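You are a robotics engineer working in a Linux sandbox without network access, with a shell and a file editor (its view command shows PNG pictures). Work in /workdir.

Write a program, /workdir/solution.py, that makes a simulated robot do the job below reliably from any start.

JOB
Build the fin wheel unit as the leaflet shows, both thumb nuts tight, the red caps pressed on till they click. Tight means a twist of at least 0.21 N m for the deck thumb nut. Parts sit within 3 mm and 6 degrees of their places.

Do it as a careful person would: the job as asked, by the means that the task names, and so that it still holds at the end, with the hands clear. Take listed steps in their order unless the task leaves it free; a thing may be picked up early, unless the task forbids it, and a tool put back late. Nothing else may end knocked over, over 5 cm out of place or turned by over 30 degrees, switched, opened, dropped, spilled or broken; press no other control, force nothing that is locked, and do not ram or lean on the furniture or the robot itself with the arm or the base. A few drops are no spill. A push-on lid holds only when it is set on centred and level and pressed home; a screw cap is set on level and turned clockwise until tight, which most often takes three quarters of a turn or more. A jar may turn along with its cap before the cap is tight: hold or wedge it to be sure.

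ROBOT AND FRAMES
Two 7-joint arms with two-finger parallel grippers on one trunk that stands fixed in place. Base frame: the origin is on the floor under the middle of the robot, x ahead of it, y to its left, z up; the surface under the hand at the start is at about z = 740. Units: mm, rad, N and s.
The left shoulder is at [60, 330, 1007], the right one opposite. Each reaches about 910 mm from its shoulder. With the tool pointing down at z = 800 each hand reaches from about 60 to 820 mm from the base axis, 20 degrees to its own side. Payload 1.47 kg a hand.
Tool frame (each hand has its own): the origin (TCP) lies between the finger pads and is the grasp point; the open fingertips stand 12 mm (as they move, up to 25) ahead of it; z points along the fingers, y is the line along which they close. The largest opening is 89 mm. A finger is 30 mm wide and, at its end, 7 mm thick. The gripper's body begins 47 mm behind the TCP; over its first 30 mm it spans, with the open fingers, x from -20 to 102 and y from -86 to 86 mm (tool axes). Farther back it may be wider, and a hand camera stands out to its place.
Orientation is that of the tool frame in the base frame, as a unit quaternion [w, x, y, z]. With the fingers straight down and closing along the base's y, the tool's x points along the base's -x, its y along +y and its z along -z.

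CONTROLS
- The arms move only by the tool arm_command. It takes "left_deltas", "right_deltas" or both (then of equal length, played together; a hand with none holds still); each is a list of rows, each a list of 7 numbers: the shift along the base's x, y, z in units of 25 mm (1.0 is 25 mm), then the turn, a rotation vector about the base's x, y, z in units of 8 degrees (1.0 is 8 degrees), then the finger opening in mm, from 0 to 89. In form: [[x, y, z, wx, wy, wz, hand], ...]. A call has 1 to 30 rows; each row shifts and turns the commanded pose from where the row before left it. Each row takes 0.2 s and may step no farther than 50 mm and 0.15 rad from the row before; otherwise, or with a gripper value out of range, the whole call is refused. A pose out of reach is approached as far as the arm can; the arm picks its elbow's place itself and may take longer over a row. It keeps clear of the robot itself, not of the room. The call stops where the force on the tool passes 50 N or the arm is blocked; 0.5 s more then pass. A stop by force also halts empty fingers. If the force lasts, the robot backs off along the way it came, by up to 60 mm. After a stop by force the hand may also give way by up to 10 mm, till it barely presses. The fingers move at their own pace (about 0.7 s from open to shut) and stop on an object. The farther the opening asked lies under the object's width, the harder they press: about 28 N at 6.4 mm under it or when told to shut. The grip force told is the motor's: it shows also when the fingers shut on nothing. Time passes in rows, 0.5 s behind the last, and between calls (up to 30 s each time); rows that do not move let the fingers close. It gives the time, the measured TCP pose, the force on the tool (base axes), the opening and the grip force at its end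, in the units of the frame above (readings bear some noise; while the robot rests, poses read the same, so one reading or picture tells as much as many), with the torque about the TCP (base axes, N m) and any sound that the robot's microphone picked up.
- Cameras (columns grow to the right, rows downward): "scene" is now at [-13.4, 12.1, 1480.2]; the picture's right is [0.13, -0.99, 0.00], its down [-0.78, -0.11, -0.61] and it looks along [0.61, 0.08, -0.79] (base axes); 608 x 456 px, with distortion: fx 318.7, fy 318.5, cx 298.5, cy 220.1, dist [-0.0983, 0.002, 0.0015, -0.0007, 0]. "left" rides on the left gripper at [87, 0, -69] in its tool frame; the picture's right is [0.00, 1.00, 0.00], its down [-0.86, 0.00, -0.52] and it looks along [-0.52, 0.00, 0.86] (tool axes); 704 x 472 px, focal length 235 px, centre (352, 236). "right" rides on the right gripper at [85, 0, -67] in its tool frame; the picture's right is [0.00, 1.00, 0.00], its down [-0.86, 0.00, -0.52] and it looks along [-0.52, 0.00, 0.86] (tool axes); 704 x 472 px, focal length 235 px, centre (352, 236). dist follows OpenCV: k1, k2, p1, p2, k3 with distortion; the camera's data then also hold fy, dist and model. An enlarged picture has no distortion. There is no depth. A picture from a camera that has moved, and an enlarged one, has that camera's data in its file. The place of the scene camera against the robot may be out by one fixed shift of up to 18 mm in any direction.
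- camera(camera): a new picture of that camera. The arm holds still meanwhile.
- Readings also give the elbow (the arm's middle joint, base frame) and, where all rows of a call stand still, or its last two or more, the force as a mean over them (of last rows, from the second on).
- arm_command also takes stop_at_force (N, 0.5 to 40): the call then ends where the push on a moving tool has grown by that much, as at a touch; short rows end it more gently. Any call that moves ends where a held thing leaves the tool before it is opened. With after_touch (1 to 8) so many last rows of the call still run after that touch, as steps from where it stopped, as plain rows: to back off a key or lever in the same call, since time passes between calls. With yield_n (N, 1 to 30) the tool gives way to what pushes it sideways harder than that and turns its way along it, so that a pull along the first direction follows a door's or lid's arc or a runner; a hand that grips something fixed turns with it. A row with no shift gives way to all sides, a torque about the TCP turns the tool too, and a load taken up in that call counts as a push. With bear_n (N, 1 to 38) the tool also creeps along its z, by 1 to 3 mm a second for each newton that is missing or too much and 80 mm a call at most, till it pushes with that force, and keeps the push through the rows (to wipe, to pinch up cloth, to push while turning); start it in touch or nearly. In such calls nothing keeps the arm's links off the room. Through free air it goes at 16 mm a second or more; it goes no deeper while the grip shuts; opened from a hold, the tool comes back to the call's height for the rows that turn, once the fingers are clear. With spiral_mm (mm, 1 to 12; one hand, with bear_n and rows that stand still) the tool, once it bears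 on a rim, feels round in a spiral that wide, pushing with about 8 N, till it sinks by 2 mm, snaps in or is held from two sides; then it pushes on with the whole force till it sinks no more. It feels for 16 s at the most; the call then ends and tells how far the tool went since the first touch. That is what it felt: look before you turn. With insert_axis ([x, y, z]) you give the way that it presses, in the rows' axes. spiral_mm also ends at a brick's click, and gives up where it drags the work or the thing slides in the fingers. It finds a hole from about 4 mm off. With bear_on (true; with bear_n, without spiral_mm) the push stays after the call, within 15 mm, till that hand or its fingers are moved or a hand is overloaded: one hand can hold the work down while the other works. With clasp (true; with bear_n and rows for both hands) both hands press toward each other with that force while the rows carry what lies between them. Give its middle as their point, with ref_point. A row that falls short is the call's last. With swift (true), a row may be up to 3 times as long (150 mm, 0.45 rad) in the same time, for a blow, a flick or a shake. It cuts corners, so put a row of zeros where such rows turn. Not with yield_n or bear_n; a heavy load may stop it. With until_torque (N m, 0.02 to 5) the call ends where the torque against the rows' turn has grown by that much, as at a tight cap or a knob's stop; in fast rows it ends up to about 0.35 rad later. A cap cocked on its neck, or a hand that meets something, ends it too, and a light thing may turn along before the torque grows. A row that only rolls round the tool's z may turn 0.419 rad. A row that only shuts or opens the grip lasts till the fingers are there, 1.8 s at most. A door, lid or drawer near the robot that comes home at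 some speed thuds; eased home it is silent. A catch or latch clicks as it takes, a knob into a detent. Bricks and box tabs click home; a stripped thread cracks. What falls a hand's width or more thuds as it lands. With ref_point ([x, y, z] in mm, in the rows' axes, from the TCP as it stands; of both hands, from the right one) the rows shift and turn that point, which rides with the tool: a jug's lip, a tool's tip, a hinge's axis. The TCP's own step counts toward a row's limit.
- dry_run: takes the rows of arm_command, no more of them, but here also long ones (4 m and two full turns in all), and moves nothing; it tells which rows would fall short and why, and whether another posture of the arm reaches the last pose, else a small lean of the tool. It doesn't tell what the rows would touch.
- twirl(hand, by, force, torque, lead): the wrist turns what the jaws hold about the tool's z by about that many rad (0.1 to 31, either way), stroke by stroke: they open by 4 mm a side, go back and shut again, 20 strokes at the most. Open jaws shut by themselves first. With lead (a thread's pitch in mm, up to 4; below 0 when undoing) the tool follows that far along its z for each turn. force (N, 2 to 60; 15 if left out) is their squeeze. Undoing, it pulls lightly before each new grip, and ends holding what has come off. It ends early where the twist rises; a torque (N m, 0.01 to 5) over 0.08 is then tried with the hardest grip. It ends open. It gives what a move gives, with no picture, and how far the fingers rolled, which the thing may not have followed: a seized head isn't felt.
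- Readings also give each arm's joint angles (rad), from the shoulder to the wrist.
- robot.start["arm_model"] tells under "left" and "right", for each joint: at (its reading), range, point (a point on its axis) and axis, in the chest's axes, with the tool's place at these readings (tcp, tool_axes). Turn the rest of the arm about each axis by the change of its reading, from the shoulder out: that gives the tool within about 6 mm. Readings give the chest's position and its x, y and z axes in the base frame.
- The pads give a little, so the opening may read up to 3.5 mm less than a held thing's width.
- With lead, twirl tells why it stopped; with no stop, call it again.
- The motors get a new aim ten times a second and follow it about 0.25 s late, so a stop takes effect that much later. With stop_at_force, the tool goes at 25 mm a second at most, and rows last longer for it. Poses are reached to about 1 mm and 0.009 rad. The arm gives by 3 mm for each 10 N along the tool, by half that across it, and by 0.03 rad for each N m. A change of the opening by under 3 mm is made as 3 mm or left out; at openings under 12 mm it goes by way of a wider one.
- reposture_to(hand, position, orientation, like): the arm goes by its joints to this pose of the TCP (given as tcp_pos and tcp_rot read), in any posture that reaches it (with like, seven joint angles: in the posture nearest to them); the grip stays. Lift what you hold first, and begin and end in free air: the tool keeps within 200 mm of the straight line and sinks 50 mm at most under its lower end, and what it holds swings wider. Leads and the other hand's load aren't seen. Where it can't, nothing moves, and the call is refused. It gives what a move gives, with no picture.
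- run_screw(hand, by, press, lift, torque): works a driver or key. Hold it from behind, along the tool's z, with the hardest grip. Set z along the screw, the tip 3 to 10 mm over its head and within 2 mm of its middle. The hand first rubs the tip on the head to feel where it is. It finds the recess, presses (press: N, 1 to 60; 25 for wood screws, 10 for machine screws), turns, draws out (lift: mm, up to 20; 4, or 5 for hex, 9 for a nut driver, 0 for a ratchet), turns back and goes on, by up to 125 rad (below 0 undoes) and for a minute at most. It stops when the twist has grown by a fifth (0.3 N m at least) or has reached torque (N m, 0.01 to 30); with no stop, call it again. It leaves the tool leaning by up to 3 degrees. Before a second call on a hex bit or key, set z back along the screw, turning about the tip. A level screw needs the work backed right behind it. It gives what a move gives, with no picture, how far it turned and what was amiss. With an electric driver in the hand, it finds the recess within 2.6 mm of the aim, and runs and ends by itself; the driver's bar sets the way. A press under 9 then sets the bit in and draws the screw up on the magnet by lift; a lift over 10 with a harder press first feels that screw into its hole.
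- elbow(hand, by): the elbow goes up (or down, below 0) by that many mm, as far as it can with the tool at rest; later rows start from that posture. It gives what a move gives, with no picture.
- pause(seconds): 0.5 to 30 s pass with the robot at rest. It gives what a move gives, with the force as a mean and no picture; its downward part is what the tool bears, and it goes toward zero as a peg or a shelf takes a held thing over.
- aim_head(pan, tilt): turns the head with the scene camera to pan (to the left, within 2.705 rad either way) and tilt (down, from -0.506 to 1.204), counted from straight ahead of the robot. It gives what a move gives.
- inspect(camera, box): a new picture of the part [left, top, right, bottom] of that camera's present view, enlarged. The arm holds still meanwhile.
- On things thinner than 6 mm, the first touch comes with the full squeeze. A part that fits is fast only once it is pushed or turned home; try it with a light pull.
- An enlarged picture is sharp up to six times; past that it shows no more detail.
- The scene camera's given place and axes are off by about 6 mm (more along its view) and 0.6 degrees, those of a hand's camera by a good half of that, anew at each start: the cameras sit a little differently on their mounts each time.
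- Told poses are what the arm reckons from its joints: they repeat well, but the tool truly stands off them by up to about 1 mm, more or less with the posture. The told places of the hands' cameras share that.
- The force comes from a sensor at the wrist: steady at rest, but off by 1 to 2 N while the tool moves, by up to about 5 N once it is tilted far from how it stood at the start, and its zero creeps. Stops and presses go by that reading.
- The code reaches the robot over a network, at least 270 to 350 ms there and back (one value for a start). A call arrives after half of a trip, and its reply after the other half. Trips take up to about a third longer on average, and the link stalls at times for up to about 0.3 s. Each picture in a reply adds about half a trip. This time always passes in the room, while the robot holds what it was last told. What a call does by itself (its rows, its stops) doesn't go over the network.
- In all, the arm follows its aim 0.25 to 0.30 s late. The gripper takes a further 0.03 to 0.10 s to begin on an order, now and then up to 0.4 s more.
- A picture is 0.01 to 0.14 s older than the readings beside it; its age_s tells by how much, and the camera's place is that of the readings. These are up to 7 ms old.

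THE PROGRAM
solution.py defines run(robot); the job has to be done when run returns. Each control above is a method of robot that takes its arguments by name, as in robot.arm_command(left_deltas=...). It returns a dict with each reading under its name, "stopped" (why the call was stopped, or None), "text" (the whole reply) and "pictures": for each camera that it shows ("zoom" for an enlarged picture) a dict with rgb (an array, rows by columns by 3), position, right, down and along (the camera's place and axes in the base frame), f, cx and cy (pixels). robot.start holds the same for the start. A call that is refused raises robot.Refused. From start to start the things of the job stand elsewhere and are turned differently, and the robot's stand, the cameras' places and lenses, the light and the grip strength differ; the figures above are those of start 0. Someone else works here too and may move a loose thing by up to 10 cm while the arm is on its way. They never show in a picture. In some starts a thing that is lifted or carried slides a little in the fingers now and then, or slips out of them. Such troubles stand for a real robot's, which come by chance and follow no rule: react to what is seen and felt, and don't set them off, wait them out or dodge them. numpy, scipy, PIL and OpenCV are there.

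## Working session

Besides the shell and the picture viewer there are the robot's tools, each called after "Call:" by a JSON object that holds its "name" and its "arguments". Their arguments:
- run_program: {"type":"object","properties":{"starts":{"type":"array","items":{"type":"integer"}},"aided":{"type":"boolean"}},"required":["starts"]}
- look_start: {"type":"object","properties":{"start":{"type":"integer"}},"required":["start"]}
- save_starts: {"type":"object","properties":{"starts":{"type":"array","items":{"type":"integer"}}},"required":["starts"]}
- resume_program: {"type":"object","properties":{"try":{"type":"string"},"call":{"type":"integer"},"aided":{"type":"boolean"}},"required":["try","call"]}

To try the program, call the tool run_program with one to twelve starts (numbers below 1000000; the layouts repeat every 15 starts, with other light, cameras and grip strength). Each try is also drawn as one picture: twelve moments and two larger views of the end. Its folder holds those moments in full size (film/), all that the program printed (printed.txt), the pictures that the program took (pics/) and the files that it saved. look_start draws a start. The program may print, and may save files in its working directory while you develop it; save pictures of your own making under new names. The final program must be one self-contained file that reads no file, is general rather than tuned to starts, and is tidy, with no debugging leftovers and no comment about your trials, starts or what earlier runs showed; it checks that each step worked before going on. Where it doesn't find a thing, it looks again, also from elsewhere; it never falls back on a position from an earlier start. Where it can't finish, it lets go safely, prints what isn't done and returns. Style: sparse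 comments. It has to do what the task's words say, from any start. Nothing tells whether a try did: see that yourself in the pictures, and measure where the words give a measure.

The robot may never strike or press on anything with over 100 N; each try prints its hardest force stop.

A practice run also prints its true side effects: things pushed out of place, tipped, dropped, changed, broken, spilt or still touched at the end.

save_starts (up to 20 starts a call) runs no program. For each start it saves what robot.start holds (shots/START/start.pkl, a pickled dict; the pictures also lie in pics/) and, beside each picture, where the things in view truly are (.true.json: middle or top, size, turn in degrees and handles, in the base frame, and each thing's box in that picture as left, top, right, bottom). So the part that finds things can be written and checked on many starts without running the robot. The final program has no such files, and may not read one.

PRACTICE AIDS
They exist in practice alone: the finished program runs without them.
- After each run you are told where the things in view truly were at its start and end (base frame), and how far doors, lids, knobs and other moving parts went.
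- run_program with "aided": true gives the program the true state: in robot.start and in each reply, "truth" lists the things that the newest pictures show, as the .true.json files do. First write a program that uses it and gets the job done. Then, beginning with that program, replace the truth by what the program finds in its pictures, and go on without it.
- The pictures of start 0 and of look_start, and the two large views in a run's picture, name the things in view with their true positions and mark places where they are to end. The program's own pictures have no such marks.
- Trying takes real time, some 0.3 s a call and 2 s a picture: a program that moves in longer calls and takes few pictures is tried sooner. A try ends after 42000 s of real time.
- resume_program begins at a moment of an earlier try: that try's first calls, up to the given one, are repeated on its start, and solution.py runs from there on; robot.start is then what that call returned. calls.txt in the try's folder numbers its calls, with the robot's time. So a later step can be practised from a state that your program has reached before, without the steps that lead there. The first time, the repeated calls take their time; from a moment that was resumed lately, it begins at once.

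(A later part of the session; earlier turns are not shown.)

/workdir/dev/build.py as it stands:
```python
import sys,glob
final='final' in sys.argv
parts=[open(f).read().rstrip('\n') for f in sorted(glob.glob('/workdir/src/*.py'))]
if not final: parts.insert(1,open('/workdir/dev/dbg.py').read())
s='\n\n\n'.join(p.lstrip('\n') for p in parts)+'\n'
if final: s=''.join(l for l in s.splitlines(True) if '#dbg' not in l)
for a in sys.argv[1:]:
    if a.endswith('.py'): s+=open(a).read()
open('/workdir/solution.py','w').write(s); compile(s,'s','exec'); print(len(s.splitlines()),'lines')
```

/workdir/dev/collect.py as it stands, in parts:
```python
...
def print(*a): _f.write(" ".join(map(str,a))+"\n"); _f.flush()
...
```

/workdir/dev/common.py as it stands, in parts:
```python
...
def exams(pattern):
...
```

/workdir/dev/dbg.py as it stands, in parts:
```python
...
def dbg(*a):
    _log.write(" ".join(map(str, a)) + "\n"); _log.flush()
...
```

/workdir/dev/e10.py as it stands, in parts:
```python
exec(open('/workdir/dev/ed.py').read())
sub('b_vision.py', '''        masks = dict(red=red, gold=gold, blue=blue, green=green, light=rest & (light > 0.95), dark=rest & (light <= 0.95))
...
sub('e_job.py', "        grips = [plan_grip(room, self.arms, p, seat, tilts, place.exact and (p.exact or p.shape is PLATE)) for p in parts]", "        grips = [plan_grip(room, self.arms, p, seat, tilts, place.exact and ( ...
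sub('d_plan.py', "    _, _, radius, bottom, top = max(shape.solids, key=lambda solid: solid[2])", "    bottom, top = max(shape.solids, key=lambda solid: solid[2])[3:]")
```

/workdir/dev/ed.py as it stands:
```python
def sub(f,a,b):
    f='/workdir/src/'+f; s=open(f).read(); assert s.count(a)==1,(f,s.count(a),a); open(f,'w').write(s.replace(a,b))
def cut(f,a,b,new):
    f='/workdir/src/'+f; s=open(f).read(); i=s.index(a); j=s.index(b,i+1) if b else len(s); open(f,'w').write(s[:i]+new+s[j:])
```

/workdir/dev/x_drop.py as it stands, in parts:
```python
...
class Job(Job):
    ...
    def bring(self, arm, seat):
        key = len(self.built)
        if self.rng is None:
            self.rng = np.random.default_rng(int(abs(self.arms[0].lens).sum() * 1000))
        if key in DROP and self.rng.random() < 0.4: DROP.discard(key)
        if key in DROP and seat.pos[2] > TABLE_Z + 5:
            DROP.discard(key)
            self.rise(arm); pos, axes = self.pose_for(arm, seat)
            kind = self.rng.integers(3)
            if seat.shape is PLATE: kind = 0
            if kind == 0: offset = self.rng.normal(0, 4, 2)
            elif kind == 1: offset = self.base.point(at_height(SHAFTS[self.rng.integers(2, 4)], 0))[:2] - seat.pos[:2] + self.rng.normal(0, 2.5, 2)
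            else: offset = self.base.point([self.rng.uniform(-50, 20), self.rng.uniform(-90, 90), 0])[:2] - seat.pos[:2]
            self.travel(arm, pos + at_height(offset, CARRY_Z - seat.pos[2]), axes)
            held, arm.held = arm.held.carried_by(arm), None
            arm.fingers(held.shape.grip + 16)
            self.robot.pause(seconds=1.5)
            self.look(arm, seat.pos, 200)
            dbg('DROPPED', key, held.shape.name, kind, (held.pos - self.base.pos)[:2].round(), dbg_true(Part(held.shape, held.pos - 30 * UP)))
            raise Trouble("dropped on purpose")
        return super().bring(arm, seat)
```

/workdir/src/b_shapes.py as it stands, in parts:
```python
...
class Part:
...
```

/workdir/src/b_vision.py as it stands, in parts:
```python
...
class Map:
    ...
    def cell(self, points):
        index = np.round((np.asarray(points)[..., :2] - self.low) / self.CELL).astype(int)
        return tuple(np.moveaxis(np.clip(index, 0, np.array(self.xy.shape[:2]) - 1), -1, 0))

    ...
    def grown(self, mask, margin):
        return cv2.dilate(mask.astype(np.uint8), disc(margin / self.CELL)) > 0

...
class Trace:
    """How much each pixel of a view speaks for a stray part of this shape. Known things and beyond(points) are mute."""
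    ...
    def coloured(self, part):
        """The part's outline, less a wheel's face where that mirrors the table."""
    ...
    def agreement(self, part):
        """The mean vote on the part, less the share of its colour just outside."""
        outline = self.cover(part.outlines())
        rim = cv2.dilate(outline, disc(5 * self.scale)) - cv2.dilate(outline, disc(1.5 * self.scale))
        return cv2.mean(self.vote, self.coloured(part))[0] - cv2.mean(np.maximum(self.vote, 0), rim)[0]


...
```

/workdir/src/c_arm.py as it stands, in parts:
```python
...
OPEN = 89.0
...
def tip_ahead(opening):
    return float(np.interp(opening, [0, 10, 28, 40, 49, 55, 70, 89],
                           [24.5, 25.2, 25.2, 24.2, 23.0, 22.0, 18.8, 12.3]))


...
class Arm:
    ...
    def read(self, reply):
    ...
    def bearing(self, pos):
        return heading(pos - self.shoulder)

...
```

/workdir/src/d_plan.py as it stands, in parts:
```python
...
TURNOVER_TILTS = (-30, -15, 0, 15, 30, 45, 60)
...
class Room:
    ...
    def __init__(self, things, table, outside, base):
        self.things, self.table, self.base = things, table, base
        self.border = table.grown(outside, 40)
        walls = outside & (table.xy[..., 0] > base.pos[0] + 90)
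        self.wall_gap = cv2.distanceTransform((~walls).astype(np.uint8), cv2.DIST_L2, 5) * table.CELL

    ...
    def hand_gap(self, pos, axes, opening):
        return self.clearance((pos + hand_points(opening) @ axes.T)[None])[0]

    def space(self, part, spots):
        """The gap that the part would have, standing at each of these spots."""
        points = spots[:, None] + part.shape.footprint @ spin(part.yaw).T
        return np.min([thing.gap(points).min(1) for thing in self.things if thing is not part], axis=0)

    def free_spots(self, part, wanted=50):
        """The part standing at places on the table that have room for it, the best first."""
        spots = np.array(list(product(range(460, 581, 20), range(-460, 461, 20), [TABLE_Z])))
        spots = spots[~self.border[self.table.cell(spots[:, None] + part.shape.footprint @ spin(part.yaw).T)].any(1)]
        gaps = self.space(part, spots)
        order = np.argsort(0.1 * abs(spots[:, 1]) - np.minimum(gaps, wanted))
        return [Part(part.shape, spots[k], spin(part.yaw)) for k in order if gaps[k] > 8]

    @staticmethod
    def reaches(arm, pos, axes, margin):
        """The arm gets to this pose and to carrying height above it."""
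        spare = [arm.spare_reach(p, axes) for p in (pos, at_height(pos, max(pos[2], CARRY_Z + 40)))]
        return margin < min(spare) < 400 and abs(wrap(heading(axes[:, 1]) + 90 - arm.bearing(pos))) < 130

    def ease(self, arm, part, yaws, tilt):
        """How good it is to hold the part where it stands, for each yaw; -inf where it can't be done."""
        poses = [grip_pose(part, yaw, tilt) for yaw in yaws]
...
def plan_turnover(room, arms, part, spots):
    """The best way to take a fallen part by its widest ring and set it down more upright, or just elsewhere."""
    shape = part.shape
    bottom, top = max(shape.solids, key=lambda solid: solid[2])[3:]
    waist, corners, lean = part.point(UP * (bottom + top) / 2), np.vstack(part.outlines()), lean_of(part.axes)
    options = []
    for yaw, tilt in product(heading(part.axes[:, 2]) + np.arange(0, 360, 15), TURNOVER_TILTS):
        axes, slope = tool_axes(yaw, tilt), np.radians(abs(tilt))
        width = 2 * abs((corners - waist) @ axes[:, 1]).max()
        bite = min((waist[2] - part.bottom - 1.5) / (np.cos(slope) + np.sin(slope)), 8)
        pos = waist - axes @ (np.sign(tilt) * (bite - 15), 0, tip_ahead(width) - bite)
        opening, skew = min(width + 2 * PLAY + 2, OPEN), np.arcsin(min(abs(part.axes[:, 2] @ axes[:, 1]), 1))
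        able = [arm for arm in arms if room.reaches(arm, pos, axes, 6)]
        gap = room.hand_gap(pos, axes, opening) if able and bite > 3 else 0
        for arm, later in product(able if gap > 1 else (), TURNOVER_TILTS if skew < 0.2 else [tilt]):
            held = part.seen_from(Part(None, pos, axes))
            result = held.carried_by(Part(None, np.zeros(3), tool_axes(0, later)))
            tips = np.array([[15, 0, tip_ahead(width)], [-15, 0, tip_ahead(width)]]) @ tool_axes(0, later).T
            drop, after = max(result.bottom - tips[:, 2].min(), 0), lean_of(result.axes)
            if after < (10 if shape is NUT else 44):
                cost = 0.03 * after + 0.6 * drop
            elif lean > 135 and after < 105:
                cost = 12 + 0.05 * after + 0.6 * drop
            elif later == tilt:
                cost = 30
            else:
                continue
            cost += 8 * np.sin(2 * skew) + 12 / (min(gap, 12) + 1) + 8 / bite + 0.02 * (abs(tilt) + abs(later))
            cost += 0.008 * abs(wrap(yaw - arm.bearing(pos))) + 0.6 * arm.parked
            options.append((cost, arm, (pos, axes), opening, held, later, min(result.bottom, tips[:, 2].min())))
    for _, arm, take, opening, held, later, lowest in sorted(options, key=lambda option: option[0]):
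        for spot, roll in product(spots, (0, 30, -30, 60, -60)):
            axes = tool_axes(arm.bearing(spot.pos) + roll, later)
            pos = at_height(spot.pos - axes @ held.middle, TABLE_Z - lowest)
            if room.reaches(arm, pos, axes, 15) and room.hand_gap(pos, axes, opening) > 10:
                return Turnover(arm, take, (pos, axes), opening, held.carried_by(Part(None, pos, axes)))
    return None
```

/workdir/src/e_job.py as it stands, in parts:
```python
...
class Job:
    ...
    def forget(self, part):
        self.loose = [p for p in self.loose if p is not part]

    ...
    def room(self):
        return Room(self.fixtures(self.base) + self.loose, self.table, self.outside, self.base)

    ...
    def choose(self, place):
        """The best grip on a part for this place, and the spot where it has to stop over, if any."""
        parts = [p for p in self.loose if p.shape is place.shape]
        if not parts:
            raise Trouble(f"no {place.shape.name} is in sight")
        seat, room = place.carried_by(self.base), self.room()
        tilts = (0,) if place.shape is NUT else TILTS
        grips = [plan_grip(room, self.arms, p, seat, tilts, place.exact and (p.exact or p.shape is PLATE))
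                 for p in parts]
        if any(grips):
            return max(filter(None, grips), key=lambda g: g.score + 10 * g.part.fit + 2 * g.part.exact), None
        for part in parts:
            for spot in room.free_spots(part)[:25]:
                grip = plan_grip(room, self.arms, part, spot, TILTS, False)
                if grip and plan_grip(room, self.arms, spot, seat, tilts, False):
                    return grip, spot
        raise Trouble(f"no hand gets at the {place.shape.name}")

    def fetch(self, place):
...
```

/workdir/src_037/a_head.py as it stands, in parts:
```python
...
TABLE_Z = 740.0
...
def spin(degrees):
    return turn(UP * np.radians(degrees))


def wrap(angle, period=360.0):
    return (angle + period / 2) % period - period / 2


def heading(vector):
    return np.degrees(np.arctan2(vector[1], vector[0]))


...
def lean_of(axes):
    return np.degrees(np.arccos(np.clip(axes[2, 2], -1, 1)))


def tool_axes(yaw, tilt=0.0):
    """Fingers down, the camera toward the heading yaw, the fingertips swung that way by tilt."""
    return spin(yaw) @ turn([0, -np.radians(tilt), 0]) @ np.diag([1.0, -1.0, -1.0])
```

```bash
cd /workdir && grep -n "starts += \|arm.opening = 0.0 if y\|def floor_under\|def search_edges" src/*.py && sed -i 's/^DROP = .*/DROP = {0, 1, 2, 3, 4, 6, 7, 8, 9, 10, 11, 12, 13, 14, 15}/; s/^        if key in DROP and/        if key in DROP and self.rng.random() < 0.4: DROP.discard(key)\n        if key in DROP and/' dev/x_drop.py && python3 dev/build.py dev/x_drop.py && cat > dev/drops.sh <<'EOF'
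for f in runs/$1*/dbg.txt; do echo "== $f $(tail -1 $(dirname $f)/printed.txt | cut -c1-60)"; grep -E "DROPPED|RETRY|TURNOVER|GAVE" $f | grep -v "on purpose" | sed -E 's/DROPPED ([0-9]+) [a-z]+ ([a-z]+) ([0-9]).*tilt ([0-9]+) z \[([0-9]+).*/\nD\1 \2 k\3 t\4 z\5/; s/TURNOVER.*/T/; s/RETRY (the )?/!/' | tr '\n' ' ' | sed 's/  D/\nD/g' | cut -c1-230; echo; done
EOF
```

```text
src/b_vision.py:436:def search_edges(views, shape, top, span, known):
src/b_vision.py:463:def floor_under(point, known):
src/b_vision.py:500:    starts += [part.moved(UP * (floor_under(middle, known) - part.bottom)) for part in starts]
src/e_job.py:143:            arm.opening = 0.0 if y else OPEN
1800 lines
```

Call:
{"name": "run_program", "arguments": {"starts": [1012,1005,1007,1009,1010,3], "aided": true}}

```text
start 1012: the program ran to its end; ended at 162 s after 85 calls; force stops 0; side effects: fin idler on the floor; picture: runs/042_start1012/film.png
truly, at the start (base frame, mm): drive gear middle [552.0, -167.0, 763.0], turned -69.0 degrees; pulling wheel middle [455.0, 114.0, 747.0], turned 139.0 degrees; drive gear middle [739.0, -292.0, 763.0], turned 12.0 degrees; sealing wheel middle [473.0, 195.0, 747.0], turned -22.0 degrees; drive gear middle [777.0, -477.0, 763.0], turned 100.0 degrees; pulling wheel middle [480.0, -422.0, 747.0], turned -151.0 degrees; drive gear middle [761.0, -377.0, 763.0], turned -170.0 degrees; sealing wheel middle [445.0, 18.0, 747.0], turned -111.0 degrees; idler gear middle [626.0, -360.0, 751.0], turned 89.0 degrees; deck plate middle [655.0, 180.0, 751.0], turned -10.0 degrees; wheel cap middle [575.0, -12.0, 747.0], turned -62.0 degrees; wheel cap middle [779.0, 38.0, 747.0], turned 98.0 degrees; wheel cap middle [573.0, 326.0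, 747.0], turned -131.0 degrees; wheel cap middle [658.0, 362.0, 747.0], turned 116.0 degrees; deck thumb nut middle [758.0, -222.0, 755.0], turned -2.0 degrees; deck thumb nut middle [899.0, -382.0, 755.0], turned -134.0 degrees
truly, at the end (base frame, mm): drive gear middle [552.0, -167.0, 763.0], turned -69.0 degrees; pulling wheel middle [455.0, 114.0, 747.0], turned 139.0 degrees; drive gear middle [739.0, -292.0, 763.0], turned 12.0 degrees; sealing wheel middle [473.0, 195.0, 747.0], turned -22.0 degrees; drive gear middle [777.0, -477.0, 763.0], turned 100.0 degrees; pulling wheel middle [480.0, -422.0, 747.0], turned -151.0 degrees; drive gear middle [761.0, -377.0, 763.0], turned -170.0 degrees; sealing wheel middle [445.0, 18.0, 747.0], turned -111.0 degrees; idler gear middle [1887.0, 41.0, 22.0], turned 177.0 degrees; deck plate middle [655.0, 180.0, 751.0], turned -10.0 degrees; wheel cap middle [575.0, -12.0, 747.0], turned -62.0 degrees; wheel cap middle [779.0, 38.0, 747.0], turned 98.0 degrees; wheel cap middle [573.0, 326.0, 747.0], turned -131.0 degrees; wheel cap middle [658.0, 362.0, 747.0], turned 116.0 degrees; deck thumb nut middle [758.0, -222.0, 755.0], turned -2.0 degrees; deck thumb nut middle [899.0, -382.0, 755.0], turned -134.0 degrees
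Looking again: dropped on purpose
Looking again: no hand gets at the idler gear
Looking again: no hand gets at the idler gear
Looking again: no hand gets at the idler gear
Looking again: no hand gets at the idler gear
Looking again: no hand gets at the idler gear
Looking again: no hand gets at the idler gear
Looking again: no hand gets at the idler gear
Stopped: the idler gear could not be fitted
Not fitted: idler gear, drive gear, drive gear, drive gear, drive gear, deck plate, thumb nut, thumb nut, pulling wheel, pulling wheel, sealing wheel, sealing wheel, wheel cap, wheel cap, wheel cap, wheel cap

start 1005: the program ran to its end; ended at 2291 s after 958 calls; force stops 0; side effects: none; picture: runs/042_start1005/film.png
truly, at the start (base frame, mm): drive gear middle [586.0, -98.0, 763.0], turned 96.0 degrees; pulling wheel middle [780.0, -29.0, 747.0], turned 52.0 degrees; drive gear middle [625.0, -315.0, 763.0], turned 164.0 degrees; sealing wheel middle [561.0, 224.0, 747.0], turned -47.0 degrees; drive gear middle [556.0, -197.0, 763.0], turned -78.0 degrees; pulling wheel middle [505.0, -53.0, 747.0], turned 84.0 degrees; drive gear middle [723.0, -124.0, 763.0], turned -127.0 degrees; sealing wheel middle [525.0, 395.0, 747.0], turned -43.0 degrees; idler gear middle [585.0, 69.0, 751.0], turned -159.0 degrees; deck plate middle [680.0, 441.0, 751.0], turned -75.0 degrees; wheel cap middle [494.0, 193.0, 747.0], turned -60.0 degrees; wheel cap middle [490.0, 261.0, 747.0], turned -4.0 degrees; wheel cap middle [698.0, 254.0, 747.0], turned -116.0 degrees; wheel cap middle [774.0, 269.0, 747.0], turned -161.0 degrees; deck thumb nut middle [454.0, -246.0, 755.0], turned -140.0 degrees; deck thumb nut middle [547.0, -293.0, 755.0], turned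 -42.0 degrees
truly, at the end (base frame, mm): drive gear middle [700.0, 144.0, 783.0], turned 40.0 degrees; pulling wheel middle [650.0, 145.0, 799.0], turned 81.0 degrees; drive gear middle [650.0, 145.0, 783.0], turned -158.0 degrees; sealing wheel middle [700.0, 54.0, 799.0], turned 154.0 degrees; drive gear middle [700.0, 54.0, 783.0], turned -86.0 degrees; pulling wheel middle [700.0, 144.0, 799.0], turned 100.0 degrees; drive gear middle [650.0, 55.0, 783.0], turned -124.0 degrees; sealing wheel middle [650.0, 55.0, 799.0], turned -4.0 degrees; idler gear middle [700.0, 100.0, 771.0], turned 164.0 degrees; deck plate middle [675.0, 100.0, 796.0], turned -90.0 degrees; wheel cap middle [700.0, 145.0, 813.0], turned -64.0 degrees; wheel cap middle [650.0, 145.0, 813.0], turned -11.0 degrees; wheel cap middle [650.0, 55.0, 813.0], turned 128.0 degrees; wheel cap middle [700.0, 55.0, 813.0], turned 179.0 degrees; deck thumb nut middle [675.0, 210.0, 805.0], turned 168.0 degrees; deck thumb nut middle [675.0, -10.0, 805.0], turned -14.0 degrees
Looking again: dropped on purpose
Looking again: dropped on purpose
Looking again: dropped on purpose
The nut holds against 0.22 N m.
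Looking again: dropped on purpose
Looking again: the left arm falls short
The nut holds against 0.24 N m.
Looking again: dropped on purpose
Looking again: dropped on purpose
Looking again: the sealing wheel is not where it was seen
Looking again: dropped on purpose
Looking again: dropped on purpose
Looking again: dropped on purpose
The fin wheel unit is built.

start 1007: the program ran to its end; ended at 1394 s after 642 calls; force stops 0; side effects: fin gear on the floor; picture: runs/042_start1007/film.png
truly, at the start (base frame, mm): drive gear middle [837.0, -271.0, 763.0], turned 50.0 degrees; pulling wheel middle [547.0, -121.0, 747.0], turned 138.0 degrees; drive gear middle [485.0, -403.0, 763.0], turned 178.0 degrees; sealing wheel middle [489.0, 102.0, 747.0], turned -139.0 degrees; drive gear middle [726.0, 163.0, 763.0], turned -88.0 degrees; pulling wheel middle [706.0, -261.0, 747.0], turned -40.0 degrees; drive gear middle [768.0, -103.0, 763.0], turned -26.0 degrees; sealing wheel middle [560.0, -10.0, 747.0], turned 128.0 degrees; idler gear middle [660.0, -173.0, 751.0], turned 90.0 degrees; deck plate middle [610.0, 271.0, 751.0], turned -4.0 degrees; wheel cap middle [576.0, 165.0, 747.0], turned -141.0 degrees; wheel cap middle [510.0, 436.0, 747.0], turned 132.0 degrees; wheel cap middle [781.0, 306.0, 747.0], turned 95.0 degrees; wheel cap middle [757.0, 450.0, 747.0], turned -104.0 degrees; deck thumb nut middle [536.0, -194.0, 755.0], turned -55.0 degrees; deck thumb nut middle [593.0, -336.0, 755.0], turned -107.0 degrees
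truly, at the end (base frame, mm): drive gear middle [650.0, 45.0, 783.0], turned 77.0 degrees; pulling wheel middle [547.0, -121.0, 747.0], turned 138.0 degrees; drive gear middle [700.0, 44.0, 783.0], turned -124.0 degrees; sealing wheel middle [489.0, 102.0, 747.0], turned -139.0 degrees; drive gear middle [278.0, -54.0, 18.0], turned -5.0 degrees; pulling wheel middle [706.0, -261.0, 747.0], turned -40.0 degrees; drive gear middle [700.0, -45.0, 783.0], turned 178.0 degrees; sealing wheel middle [564.0, -11.0, 747.0], turned 126.0 degrees; idler gear middle [700.0, 0.0, 771.0], turned 79.0 degrees; deck plate middle [610.0, 271.0, 751.0], turned -4.0 degrees; wheel cap middle [576.0, 165.0, 747.0], turned -141.0 degrees; wheel cap middle [510.0, 436.0, 747.0], turned 132.0 degrees; wheel cap middle [781.0, 306.0, 747.0], turned 95.0 degrees; wheel cap middle [757.0, 450.0, 747.0], turned -104.0 degrees; deck thumb nut middle [536.0, -194.0, 755.0], turned -55.0 degrees; deck thumb nut middle [593.0, -336.0, 755.0], turned -107.0 degrees
Looking again: dropped on purpose
Looking again: dropped on purpose
Looking again: the drive gear is not yet upright
Looking again: dropped on purpose
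Looking again: no drive gear is in sight
Looking again: no drive gear is in sight
Looking again: no drive gear is in sight
Looking again: no drive gear is in sight
Looking again: no drive gear is in sight
Looking again: no drive gear is in sight
Looking again: no drive gear is in sight
Looking again: no drive gear is in sight
Stopped: the drive gear could not be fitted
Not fitted: drive gear, deck plate, thumb nut, thumb nut, pulling wheel, pulling wheel, sealing wheel, sealing wheel, wheel cap, wheel cap, wheel cap, wheel cap

start 1009: the program ran to its end; ended at 1731 s after 713 calls; force stops 0; side effects: none; picture: runs/042_start1009/film.png
truly, at the start (base frame, mm): drive gear middle [505.0, -284.0, 763.0], turned 180.0 degrees; pulling wheel middle [813.0, 105.0, 747.0], turned -77.0 degrees; drive gear middle [570.0, -418.0, 763.0], turned -156.0 degrees; sealing wheel middle [577.0, 147.0, 747.0], turned -82.0 degrees; drive gear middle [704.0, -125.0, 763.0], turned 30.0 degrees; pulling wheel middle [559.0, -13.0, 747.0], turned 46.0 degrees; drive gear middle [687.0, -245.0, 763.0], turned 134.0 degrees; sealing wheel middle [488.0, 241.0, 747.0], turned 95.0 degrees; idler gear middle [477.0, -4.0, 751.0], turned -85.0 degrees; deck plate middle [690.0, 339.0, 751.0], turned 7.0 degrees; wheel cap middle [694.0, 210.0, 747.0], turned -108.0 degrees; wheel cap middle [569.0, 454.0, 747.0], turned -81.0 degrees; wheel cap middle [735.0, 524.0, 747.0], turned 11.0 degrees; wheel cap middle [884.0, 426.0, 747.0], turned 143.0 degrees; deck thumb nut middle [569.0, -249.0, 755.0], turned 89.0 degrees; deck thumb nut middle [585.0, -341.0, 755.0], turned -25.0 degrees
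truly, at the end (base frame, mm): drive gear middle [700.0, 95.0, 783.0], turned -130.0 degrees; pulling wheel middle [650.0, 95.0, 799.0], turned -114.0 degrees; drive gear middle [650.0, 95.0, 783.0], turned 66.0 degrees; sealing wheel middle [650.0, 5.0, 799.0], turned 74.0 degrees; drive gear middle [650.0, 5.0, 783.0], turned 13.0 degrees; pulling wheel middle [700.0, 95.0, 799.0], turned 110.0 degrees; drive gear middle [700.0, 5.0, 783.0], turned 140.0 degrees; sealing wheel middle [700.0, 5.0, 799.0], turned 80.0 degrees; idler gear middle [700.0, 50.0, 771.0], turned -98.0 degrees; deck plate middle [675.0, 50.0, 796.0], turned -90.0 degrees; wheel cap middle [694.0, 210.0, 747.0], turned -108.0 degrees; wheel cap middle [700.0, 95.0, 813.0], turned -113.0 degrees; wheel cap middle [641.0, -36.0, 797.0], turned 7.0 degrees; wheel cap middle [884.0, 426.0, 747.0], turned 143.0 degrees; deck thumb nut middle [675.0, 160.0, 805.0], turned 135.0 degrees; deck thumb nut middle [675.0, -60.0, 805.0], turned -17.0 degrees
Looking again: dropped on purpose
Looking again: dropped on purpose
The nut holds against 0.27 N m.
Looking again: dropped on purpose
The nut holds against 0.31 N m.
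Looking again: dropped on purpose
Looking again: dropped on purpose
Looking again: dropped on purpose
Looking again: the wheel cap is not yet upright
Looking again: the wheel cap is not yet upright
Looking again: the wheel cap is not yet upright
Looking again: the wheel cap is not yet upright
Looking again: the wheel cap is not yet upright
Looking again: the wheel cap is not yet upright
Looking again: the wheel cap is not yet upright
Stopped: the wheel cap could not be fitted
Not fitted: wheel cap, wheel cap, wheel cap

start 1010: the program ran to its end; ended at 4322 s after 2084 calls; force stops 0; side effects: none; picture: runs/042_start1010/film.png
truly, at the start (base frame, mm): drive gear middle [650.0, -221.0, 763.0], turned -104.0 degrees; pulling wheel middle [473.0, 6.0, 747.0], turned -68.0 degrees; drive gear middle [634.0, -347.0, 763.0], turned 94.0 degrees; sealing wheel middle [486.0, 113.0, 747.0], turned 115.0 degrees; drive gear middle [494.0, -448.0, 763.0], turned -20.0 degrees; pulling wheel middle [570.0, -233.0, 747.0], turned 167.0 degrees; drive gear middle [581.0, -131.0, 763.0], turned 50.0 degrees; sealing wheel middle [585.0, 371.0, 747.0], turned 70.0 degrees; idler gear middle [754.0, -389.0, 751.0], turned 53.0 degrees; deck plate middle [686.0, 150.0, 751.0], turned -2.0 degrees; wheel cap middle [576.0, 284.0, 747.0], turned -9.0 degrees; wheel cap middle [478.0, 226.0, 747.0], turned -152.0 degrees; wheel cap middle [544.0, -38.0, 747.0], turned 9.0 degrees; wheel cap middle [862.0, 246.0, 747.0], turned 43.0 degrees; deck thumb nut middle [467.0, -167.0, 755.0], turned -30.0 degrees; deck thumb nut middle [809.0, -164.0, 755.0], turned 174.0 degrees
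truly, at the end (base frame, mm): drive gear middle [650.0, -95.0, 783.0], turned -33.0 degrees; pulling wheel middle [473.0, 6.0, 747.0], turned -68.0 degrees; drive gear middle [700.0, -95.0, 783.0], turned -158.0 degrees; sealing wheel middle [486.0, 113.0, 747.0], turned 115.0 degrees; drive gear middle [700.0, -5.0, 783.0], turned 92.0 degrees; pulling wheel middle [570.0, -233.0, 747.0], turned 167.0 degrees; drive gear middle [650.0, -5.0, 783.0], turned 62.0 degrees; sealing wheel middle [585.0, 371.0, 747.0], turned 70.0 degrees; idler gear middle [700.0, -50.0, 771.0], turned -81.0 degrees; deck plate middle [675.0, -50.0, 796.0], turned -90.0 degrees; wheel cap middle [576.0, 284.0, 747.0], turned -9.0 degrees; wheel cap middle [478.0, 226.0, 747.0], turned -152.0 degrees; wheel cap middle [519.0, -72.0, 747.0], turned 50.0 degrees; wheel cap middle [862.0, 246.0, 747.0], turned 43.0 degrees; deck thumb nut middle [675.0, 60.0, 805.0], turned 49.0 degrees; deck thumb nut middle [672.0, -84.0, 802.0], turned 146.0 degrees
Looking again: dropped on purpose
Looking again: dropped on purpose
Looking again: dropped on purpose
Looking again: dropped on purpose
Looking again: dropped on purpose
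Looking again: dropped on purpose
The nut holds against 0.25 N m.
Looking again: dropped on purpose
Looking again: no thumb nut is in sight
Looking again: no thumb nut is in sight
Looking again: no thumb nut is in sight
Looking again: no thumb nut is in sight
Looking again: no thumb nut is in sight
Looking again: no thumb nut is in sight
Looking again: no thumb nut is in sight
Stopped: the thumb nut could not be fitted
Not fitted: thumb nut, pulling wheel, pulling wheel, sealing wheel, sealing wheel, wheel cap, wheel cap, wheel cap, wheel cap

start 3: the program ran to its end; ended at 2087 s after 821 calls; force stops 0; side effects: none; picture: runs/042_start3/film.png
truly, at the start (base frame, mm): drive gear middle [725.0, -360.0, 763.0], turned 95.0 degrees; pulling wheel middle [528.0, 46.0, 747.0], turned -25.0 degrees; drive gear middle [619.0, -130.0, 763.0], turned 160.0 degrees; sealing wheel middle [507.0, 150.0, 747.0], turned -91.0 degrees; drive gear middle [699.0, -129.0, 763.0], turned -90.0 degrees; pulling wheel middle [535.0, -133.0, 747.0], turned -163.0 degrees; drive gear middle [724.0, -259.0, 763.0], turned -169.0 degrees; sealing wheel middle [776.0, -20.0, 747.0], turned 120.0 degrees; idler gear middle [465.0, -333.0, 751.0], turned -7.0 degrees; deck plate middle [635.0, 332.0, 751.0], turned -7.0 degrees; wheel cap middle [561.0, 541.0, 747.0], turned -117.0 degrees; wheel cap middle [877.0, 456.0, 747.0], turned 83.0 degrees; wheel cap middle [462.0, 292.0, 747.0], turned 8.0 degrees; wheel cap middle [694.0, 443.0, 747.0], turned -153.0 degrees; deck thumb nut middle [597.0, 7.0, 755.0], turned 49.0 degrees; deck thumb nut middle [493.0, -210.0, 755.0], turned -151.0 degrees
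truly, at the end (base frame, mm): drive gear middle [650.0, 55.0, 783.0], turned 112.0 degrees; pulling wheel middle [700.0, 145.0, 799.0], turned 115.0 degrees; drive gear middle [700.0, 145.0, 783.0], turned 115.0 degrees; sealing wheel middle [700.0, 54.0, 799.0], turned 138.0 degrees; drive gear middle [700.0, 54.0, 783.0], turned -103.0 degrees; pulling wheel middle [650.0, 145.0, 799.0], turned -112.0 degrees; drive gear middle [650.0, 145.0, 783.0], turned 128.0 degrees; sealing wheel middle [650.0, 55.0, 799.0], turned 113.0 degrees; idler gear middle [700.0, 100.0, 771.0], turned 73.0 degrees; deck plate middle [675.0, 100.0, 796.0], turned -90.0 degrees; wheel cap middle [561.0, 541.0, 747.0], turned -117.0 degrees; wheel cap middle [877.0, 456.0, 747.0], turned 83.0 degrees; wheel cap middle [597.0, 201.0, 747.0], turned -161.0 degrees; wheel cap middle [694.0, 443.0, 747.0], turned -153.0 degrees; deck thumb nut middle [675.0, -10.0, 805.0], turned 9.0 degrees; deck thumb nut middle [675.0, 210.0, 805.0], turned -118.0 degrees
Looking again: dropped on purpose
Looking again: dropped on purpose
Looking again: dropped on purpose
The nut holds against 0.23 N m.
The nut holds against 0.25 N m.
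Looking again: dropped on purpose
Looking again: dropped on purpose
Looking again: dropped on purpose
Looking again: dropped on purpose
Looking again: the wheel cap is not yet upright
Looking again: the wheel cap is not yet upright
Looking again: the wheel cap is not yet upright
Looking again: the wheel cap is not yet upright
Looking again: the wheel cap is not yet upright
Looking again: the wheel cap is not yet upright
Looking again: the wheel cap is not yet upright
Stopped: the wheel cap could not be fitted
Not fitted: wheel cap, wheel cap, wheel cap, wheel cap
```

```bash
cd /workdir && sh dev/drops.sh 042; for s in 1009 3 1010; do echo == $s; tac runs/042_start$s/dbg.txt | sed '/DROPPED/q' | tac | grep -vE "parked|survey|unit " | head -9 | cut -c1-170; done
```

```text
== runs/042_start1005/dbg.txt The fin wheel unit is built.
 D1 gear k1 t0 z760
D4 gear k0 t0 z760
D6 nut k0 t180 z740 T T
D7 nut k2 t0 z790 T T T !left arm falls short T
D8 wheel k0 t0 z740
D10 wheel k2 t2 z806 !sealing wheel is not where it was seen
D11 wheel k1 t1 z805
D13 cap k0 t0 z790
D14 cap k0 t0 z808 

== runs/042_start1007/dbg.txt Not fitted: drive gear, deck plate, thumb nut, thumb nut, pu
 D0 gear k2 t0 z756
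D1 gear k2 t117 z731 T T !drive gear is not yet upright
D2 gear k2 t90 z748 T !no drive gear is in sight !no drive gear is in sight !no drive gear is in sight !no drive gear is in sight !no drive gear is in sight !no drive gear is in sight !no drive gear is in sight !no drive gear is i

== runs/042_start1009/dbg.txt Not fitted: wheel cap, wheel cap, wheel cap
 D1 gear k1 t0 z740
D3 gear k0 t0 z760
D7 nut k0 t0 z797
D9 wheel k0 t36 z785 T
D11 wheel k1 t106 z782
D13 cap k2 t180 z790 !wheel cap is not yet upright !wheel cap is not yet upright !wheel cap is not yet upright !wheel cap is not yet upright !wheel cap is not yet upright !wheel cap is not yet upright !wheel cap is not yet upright

== runs/042_start1010/dbg.txt Not fitted: thumb nut, pulling wheel, pulling wheel, sealing
 D0 gear k2 t136 z744 T T T T
D1 gear k1 t0 z760
D2 gear k2 t30 z752 T
D3 gear k0 t0 z760 T
D4 gear k2 t15 z800 T T
D6 nut k1 t0 z806 T
D7 nut k2 t74 z782 !no thumb nut is in sight !no thumb nut is in sight !no thumb nut is in sight !no thumb nut is in sight !no thumb nut is in sight !no thumb nut is in sight !no thumb nut is in sight GAVE UP the thumb nut could n

== runs/042_start1012/dbg.txt Not fitted: idler gear, drive gear, drive gear, drive gear, 
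DROPPED 0 idler gear 2 [-38. -65.] | true [ 125.25  265.26 -790.  ] dyaw -0.0 tilt 90 z [-4.0, 49.0] !no hand gets at the idler gear !no hand gets at the idler gear !no hand gets at the idler gear !no hand gets at the idler gear !

== runs/042_start3/dbg.txt Not fitted: wheel cap, wheel cap, wheel cap, wheel cap
 D1 gear k2 t0 z756
D3 gear k1 t12 z807 T
D4 gear k1 t0 z760
D8 wheel k1 t90 z780 T
D9 wheel k2 t0 z790
D10 wheel k0 t116 z780
D12 cap k2 t180 z740 !wheel cap is not yet upright !wheel cap is not yet upright !wheel cap is not yet upright !wheel cap is not yet upright !wheel cap is not yet upright !wheel cap is not yet upright !wheel cap is not yet upright

== 1009
DROPPED 13 wheel cap 2 [-27. -53.] | true [ -8.09 -32.64 -12.3 ] dyaw -0.0 tilt 180 z [790.0, 804.0]
RETRY dropped on purpose
  placed [-0.   -0.01  1.19] 0.1 | true [-59.56 -40.41 -17.41] dyaw 0.0 tilt 180 z [790.0, 804.0]
  suspect [687.92 -38.27 750.  ] 0.99
  examined [641.92 -37.27 796.9 ] lean 180 to 0 789.9 0.44 False | true [-0.92  1.27  0.1 ] dyaw 0.0 tilt 180 z [790.0, 804.0]
RETRY the wheel cap is not yet upright
UNTWIST left [-0.651, -0.086, -0.037, 2.157, -0.003, 1.072, 0.014]
  placed [ 0.   -0.02  1.6 ] 0.1 | true [-59.56 -40.4  -17.83] dyaw 0.0 tilt 180 z [790.0, 804.0]
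  suspect [687.92 -38.27 750.  ] 0.99
== 3
DROPPED 12 wheel cap 2 [-40. -13.] | true [-37.97 113.03 -62.2 ] dyaw 0.0 tilt 180 z [740.0, 754.0]
RETRY dropped on purpose
  placed [0.  0.  1.9] 0.0 | true [-102.39   55.96  -68.19] dyaw 0.0 tilt 180 z [740.0, 754.0]
  suspect [594.5  202.74 750.  ] 1.0
  examined [596.   201.74 748.  ] lean 177 to 177 740.5 0.53 False | true [ 1.   -0.74 -1.  ] dyaw -0.0 tilt 180 z [740.0, 754.0]
RETRY the wheel cap is not yet upright
  placed [-0.   0.  -0.6] 0.0 | true [-102.53   55.96  -65.57] dyaw 0.0 tilt 180 z [740.0, 754.0]
  suspect [594.5  200.74 750.  ] 1.0
  examined [596.5  201.74 748.  ] lean 180 to 0 741.0 0.53 False | true [ 0.5  -0.74 -1.  ] dyaw 0.0 tilt 180 z [740.0, 754.0]
== 1010
DROPPED 7 thumb nut 2 [ -9. -42.] | true [  5.3    8.15 -14.9 ] dyaw -0.0 tilt 74 z [782.0, 823.0]
RETRY dropped on purpose
  placed [-0.    0.02  6.79] 0.02 | true [ -3.94  76.23 -10.88] dyaw -0.0 tilt 74 z [782.0, 823.0]
  suspect [648.09 -53.99 750.  ] 0.91
  examined [672.59 -85.49 803.39] lean 72 to 11 791.0 0.2 False | true [-0.59  1.49 -1.39] dyaw -0.0 tilt 74 z [782.0, 823.0]
  suspect [646.09  32.01 750.  ] 0.9
  examined [685.09  64.51 782.  ] lean 47 to -138 765.9 -0.03 False | true [-10.09  -4.51  23.  ] dyaw -0.0 tilt 0 z [790.0, 820.0]
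  suspect [ 648.09 -133.99  750.  ] 0.82
  examined [676.09 -85.99 803.43] lean 71 to 25 791.0 0.15 False | true [-4.09  1.99 -1.43] dyaw 0.0 tilt 74 z [782.0, 823.0]
```

```bash
cd /workdir && grep -vE "parked|survey|unit " runs/042_start1007/dbg.txt | grep -E -A9 "DROPPED [12]" | cut -c1-170 | head -34; grep -B6 -A3 "falls short" runs/042_start1005/dbg.txt | cut -c1-200; grep -B5 -A7 "not where" runs/042_start1005/dbg.txt | grep -v parked | cut -c1-170;  grep -A14 "DROPPED 0" runs/042_start1010/dbg.txt | grep -E "examined|TURN" | cut -c1-170; grep -A4 DROPPED runs/042_start1012/dbg.txt | cut -c1-330
```

```text
DROPPED 1 drive gear 2 [  4. -81.] | true [ -7.05  32.85 -50.4 ] dyaw 8.0 tilt 117 z [731.0, 817.0]
RETRY dropped on purpose
  placed [-0.03  0.06 -3.74] 0.12 | true [-27.55 -93.11  -5.9 ] dyaw -24.3 tilt 117 z [731.0, 817.0]
  suspect [684.96 -66.17 750.  ] 0.73
  examined [672.96 -54.17 779.51] lean 0 to 0 756.5 0.39 False | true [-0.96  6.17 -5.51] dyaw -8.3 tilt 117 z [731.0, 817.0]
TURNOVER right (45, 0) (33, 0) [480. -60. 763.] 0
  shut 57.6 66.98688704946503 [-1.16  2.97  0.79] [-2.5  1.9  1.5]
  turned over [0.4 0.1 0.8] [-0.4  0.3 -1.9] 57.3
  examined [476.5  -53.   757.84] lean 117 to 77 740.0 0.67 False | true [-0.5  -0.    0.16] dyaw 28.4 tilt 118 z [714.0, 802.0]
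TURNOVER left (257, 45) (257, 30) [480.  -60.  773.1] 42
--
DROPPED 2 drive gear 2 [-14.  71.] | true [  4.11  21.57 -40.81] dyaw -10.0 tilt 90 z [748.0, 818.0]
RETRY dropped on purpose
  placed [-0.04 -0.11 -3.74] 0.12 | true [ 0.38 90.33  3.06] dyaw 26.9 tilt 0 z [760.0, 806.0]
  suspect [698.96  91.83 750.  ] 0.53
  examined [664.96  91.33 783.66] lean 91 to -42 756.5 0.51 False | true [ 0.04  0.67 -0.66] dyaw 0.9 tilt 90 z [748.0, 818.0]
TURNOVER left (-42, 0) (-61, 60) [ 480.   -440.    772.46] 31
  shut 56.1 66.7125789247707 [0.33 1.74 0.17] [1.3 1.9 0.5]
  turned over [ 0.33 -0.15 -0.51] [ 0.  -1.5 -1.9] 54.9
  examined [ 477.09 -428.06  763.  ] lean 0 to 0 740.0 0.99 False | true [ 0.91 -0.94  0.  ] dyaw -0.0 tilt 0 z [740.0, 786.0]
  sight drive gear [ 477.03 -428.32  740.  ] 21.1 0.94 | true [ 0.97 -0.68  0.  ] dyaw -0.1 tilt 0 z [740.0, 786.0]
  examined [458.    67.   752.35] lean 72 to 0 740.0 0.66 False | true [-1.    0.   -0.35] dyaw -0.0 tilt 72 z [729.0, 775.0]
TURNOVER left (0, 15) (-32, 60) [460.   80.  755.4] 3
  SHORT left hand out of reach, approached as far as the arm can: row 10 (row 10: joint 6, 7 at its end (1 is at the shoulder); short by 12.0 mm and 0.087 rad) [459.4  55.7 874.5]
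  OFF [ -4.37 -11.3    2.5 ] [-0.33 -2.36 -4.24]
  SHORT left hand out of reach, approached as far as the arm can: row 1 (row 1: joint 6, 7 at its end (1 is at the shoulder); short by 10.0 mm and 0.07 rad) [459.3  58.6 873.3]
  OFF [-4.47 -8.4   1.3 ] [-0.32 -1.9  -3.31]
RETRY the left arm falls short
  SHORT left hand out of reach, approached as far as the arm can: row 2 (row 2: joint 6, 7 at its end (1 is at the shoulder); short by 8.0 mm and 0.0 rad) [458.2  59.7 881.8]
  OFF [-1.1  1.1 -7.3] [ 0.1  -0.47 -0.01]
  parked left [0.106, 0.859, -1.429, 1.574, -2.288, -1.466, 2.461]
  by edges [673.32 122.42 812.88] 3 0.85 | true [-0.32 -0.42  1.12] dyaw -3.0 tilt 2 z [806.0, 822.0]
  examined [673.32 122.42 812.88] lean 3 to 87 804.4 0.85 True | true [-0.32 -0.42  1.12] dyaw -3.0 tilt 2 z [806.0, 822.0]
  gear [-0.1   0.07  0.04] -25.8 0.76 | true [-0.47 -0.08 -0.12] dyaw -0.2 tilt 0 z [760.0, 806.0]
  sight sealing wheel [672.86 122.59 805.9 ] -29.6 0.33 | true [ 0.11 -1.02  1.12] dyaw 0.6 tilt 2 z [806.0, 822.0]
  pic 1
RETRY the sealing wheel is not where it was seen
survey whe:487,205 whe:490,261 sea:523,395 whe:773,269 whe:700,256 0
  unit [-0.04  0.11  0.01] -0.02 0.55 45
  placed [-0.1   0.12  7.6 ] 0.15 | true [-27.43  66.77   7.61] dyaw 6.4 tilt 2 z [806.0, 822.0]
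  suspect [754.39 122.22 750.  ] 0.21
  SHORT left hand out of reach, approached as far as the arm can: row 2 (row 2: joint 1 at its end (1 is at the shoulder); short by 5.0 mm and 0.0 rad) [691.1 -25.9 902.3
  examined [686.09 -75.49 772.5 ] lean 136 to -70 757.7 0.46 False | true [-1.09 -0.51 -1.5 ] dyaw -0.0 tilt 136 z [744.0, 798.0]
TURNOVER right (80, 0) (1, 0) [ 480.   -320.    754.84] 136
  examined [ 482.   -319.5   754.86] lean 136 to -155 740.0 0.68 False | true [-1.   -0.5   0.14] dyaw 0.0 tilt 136 z [728.0, 781.0]
TURNOVER right (25, 30) (-59, 30) [ 480.   -320.    763.76] 76
DROPPED 0 idler gear 2 [-38. -65.] | true [ 125.25  265.26 -790.  ] dyaw -0.0 tilt 90 z [-4.0, 49.0]
RETRY dropped on purpose
  parked left [0.147, -0.127, -0.803, 2.157, -0.105, 1.077, 0.098]
  parked right [-0.222, -0.105, -0.456, 2.166, -0.047, 1.066, 0.045]
survey dri:549,-167 dri:735,-291 dri:756,-376 dri:771,-475 sea:446,18 whe:576,-12 pul:455,113 whe:574,325 pul:478,-422 sea:474,194 whe:659,361 thu:900,-384 thu:759,-222 whe:780,37 idl:813,-291 dec:658,180 0
```

```bash
cd /workdir && grep -vE "parked|survey|unit " runs/042_start1007/dbg.txt | grep -A7 "TURNOVER left (257" | cut -c1-170; cat > /tmp/e.py <<'EOF'
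exec(open('/workdir/dev/ed.py').read())
cut('d_plan.py','''    for yaw, tilt in product(heading(part.axes''','''        for arm, later in''','''    holds = [(tilt, 0) for tilt in TURNOVER_TILTS] + [(0, 9), (0, -9)]
    for yaw, (tilt, aside), play in product(heading(part.axes[:, 2]) + np.arange(0, 360, 15), holds, (6, 3.5)):
        axes, slope = tool_axes(yaw, tilt), np.radians(abs(tilt))
        width = 2 * abs((corners - waist) @ axes[:, 1]).max()
        bite = min((waist[2] - part.bottom - 1.5) / (np.cos(slope) + np.sin(slope)), 8)
        pos = waist - axes @ (np.sign(tilt) * (bite - 15) + aside, 0, tip_ahead(width) - bite)
        opening, skew = min(width + 2 * play, OPEN), np.arcsin(min(abs(part.axes[:, 2] @ axes[:, 1]), 1))
        able = [arm for arm in arms if room.reaches(arm, pos, axes, 6)]
        gap = room.hand_gap(pos, axes, opening) if able and bite > 3 else 0
''')
sub('d_plan.py','''            cost += 0.008 * abs(wrap(yaw - arm.bearing(pos))) + 0.6 * arm.parked
''','''            cost += 0.008 * abs(wrap(yaw - arm.bearing(pos))) + 0.6 * arm.parked + 0.2 * abs(aside) + 20 / play
''')
sub('d_plan.py','''        self.border = table.grown(outside, 40)
''','''        self.edge_gap = cv2.distanceTransform((~outside).astype(np.uint8), cv2.DIST_L2, 5) * table.CELL
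''')
cut('d_plan.py','''        spots = np.array(list(product(range(460''','''    @staticmethod''','''        spots = np.array(list(product(range(460, 641, 20), range(-460, 461, 20), [TABLE_Z])))
        edge = self.edge_gap[self.table.cell(spots[:, None] + part.shape.footprint @ spin(part.yaw).T)].min(1)
        gaps = self.space(part, spots)
        order = np.argsort(0.1 * abs(spots[:, 1]) - np.minimum(gaps, wanted) - np.minimum(edge, wanted))
        return [Part(part.shape, spots[k], spin(part.yaw)) for k in order if gaps[k] > 8 and edge[k] > 40]

''')
sub('b_vision.py','''        """The mean vote on the part, less the share of its colour just outside."""
''','''        """The mean vote on the part where it isn't mute, less the share of its colour just outside."""
''')
sub('b_vision.py','''        return cv2.mean(self.vote, self.coloured(part))[0] - cv2.mean(np.maximum(self.vote, 0), rim)[0]
''','''        total, heard = (cv2.mean(vote, self.coloured(part))[0] for vote in (self.vote, np.float32(self.vote != 0)))
        return total / max(heard, 0.5) - cv2.mean(np.maximum(self.vote, 0), rim)[0]
''')
sub('e_job.py','''                    return grip, spot
        raise Trouble''','''                    return grip, spot
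            self.forget(part)
        raise Trouble''')
EOF
python3 /tmp/e.py; python3 - <<'EOF' > /tmp/ex.txt
exec(open('/workdir/dev/common.py').read())
for d in exams('04[12]*'):
    out=d['beyond']; bey=lambda p: np.any([out(p+o) for o in ([0,0,0],[-20,0,0],[20,0,0])],axis=0)
    p=d['part']
    if p.fit>0.8: continue
    tr=[Trace(v,d['shape'],d['known'],bey) for v in d['views']]
    n={'thumb nut':'deck thumb nut'}.get(d['name'],d['name']); c=[x for x in d['truth'] if x['name']==n]
    t=min(c,key=lambda x:np.linalg.norm(p.middle-x['centre'])) if c else dict(centre=[0,0,0],tilt=-1)
    print(d['run'][9:],d['name'].split()[-1],'%.2f %.2f'%(p.fit,np.mean([x.agreement(p) for x in tr])),int(np.linalg.norm(p.middle-t['centre'])),int(lean_of(p.axes)),t['tilt'])
EOF
wc -l /tmp/ex.txt; awk '$5>12' /tmp/ex.txt | sort -k4 -n -r | awk '!s[$1 $2 $5]++' | head -14; echo; awk '$5<=12' /tmp/ex.txt | sort -k4 -n | awk '!s[$1 $2 $7]++' | head -12
```

```text
TURNOVER left (257, 45) (257, 30) [480.  -60.  773.1] 42
  shut 54.3 66.66026254789199 [0.65 0.21 0.81] [ 0.7 -0.4 -0.3]
  SHORT left hand out of reach, approached as far as the arm can: row 8 (row 8: joint 1 at its end (1 is at the shoulder); short by 2.0 mm and 0.122 rad) [475.1 -77.6 872
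  OFF [0.69 6.81 0.  ] [-22.81   5.11  -0.16]
  SHORT left hand out of reach, approached as far as the arm can: row 1 (row 1: joint 1 at its end (1 is at the shoulder); short by 7.0 mm and 0.035 rad) [475.9 -77.5 871
  OFF [ 1.49  6.91 93.09] [-22.89   5.25   0.3 ]
  OFF [14.2  16.25 11.86] [-3.87 -0.63  3.43]
  OFF [12.9  16.95 10.96] [-3.14 -0.05  3.57]
261 /tmp/ex.txt
1005 gear 0.55 0.63 193 17 180
1005 gear 0.54 0.63 13 8 180
1010 nut 0.14 0.35 64 90 74
1010 nut 0.13 0.34 65 90 74
1010 nut 0.13 0.33 63 73 74
1010 nut 0.14 0.29 13 90 74
1010 nut 0.14 0.28 14 90 74
1006 wheel 0.11 0.23 13 17 19
1007 gear 0.17 0.19 331 35 0
1007 gear 0.15 0.17 348 38 0
1010 nut 0.03 0.14 70 88 74
1007 gear 0.13 0.14 330 103 0
1007 gear 0.13 0.13 327 100 0
1007 gear 0.12 0.13 344 41 0

1007 gear -0.04 -0.08 3 0 0
1010 nut -0.02 -0.05 4 90 0
3 wheel 0.70 0.09 1 1 0
1010 nut 0.05 0.10 2 72 74
1006 gear 0.34 0.39 11 171 0
3 cap 0.53 0.53 1 177 180
1007 gear 0.39 0.55 8 0 117
1006 gear 0.51 0.56 2 97 91
1010 gear 0.71 0.56 0 0 0
1010 gear 0.44 0.57 3 118 123
1005 gear 0.53 0.58 1 177 180
1010 gear 0.56 0.59 1 180 180
```

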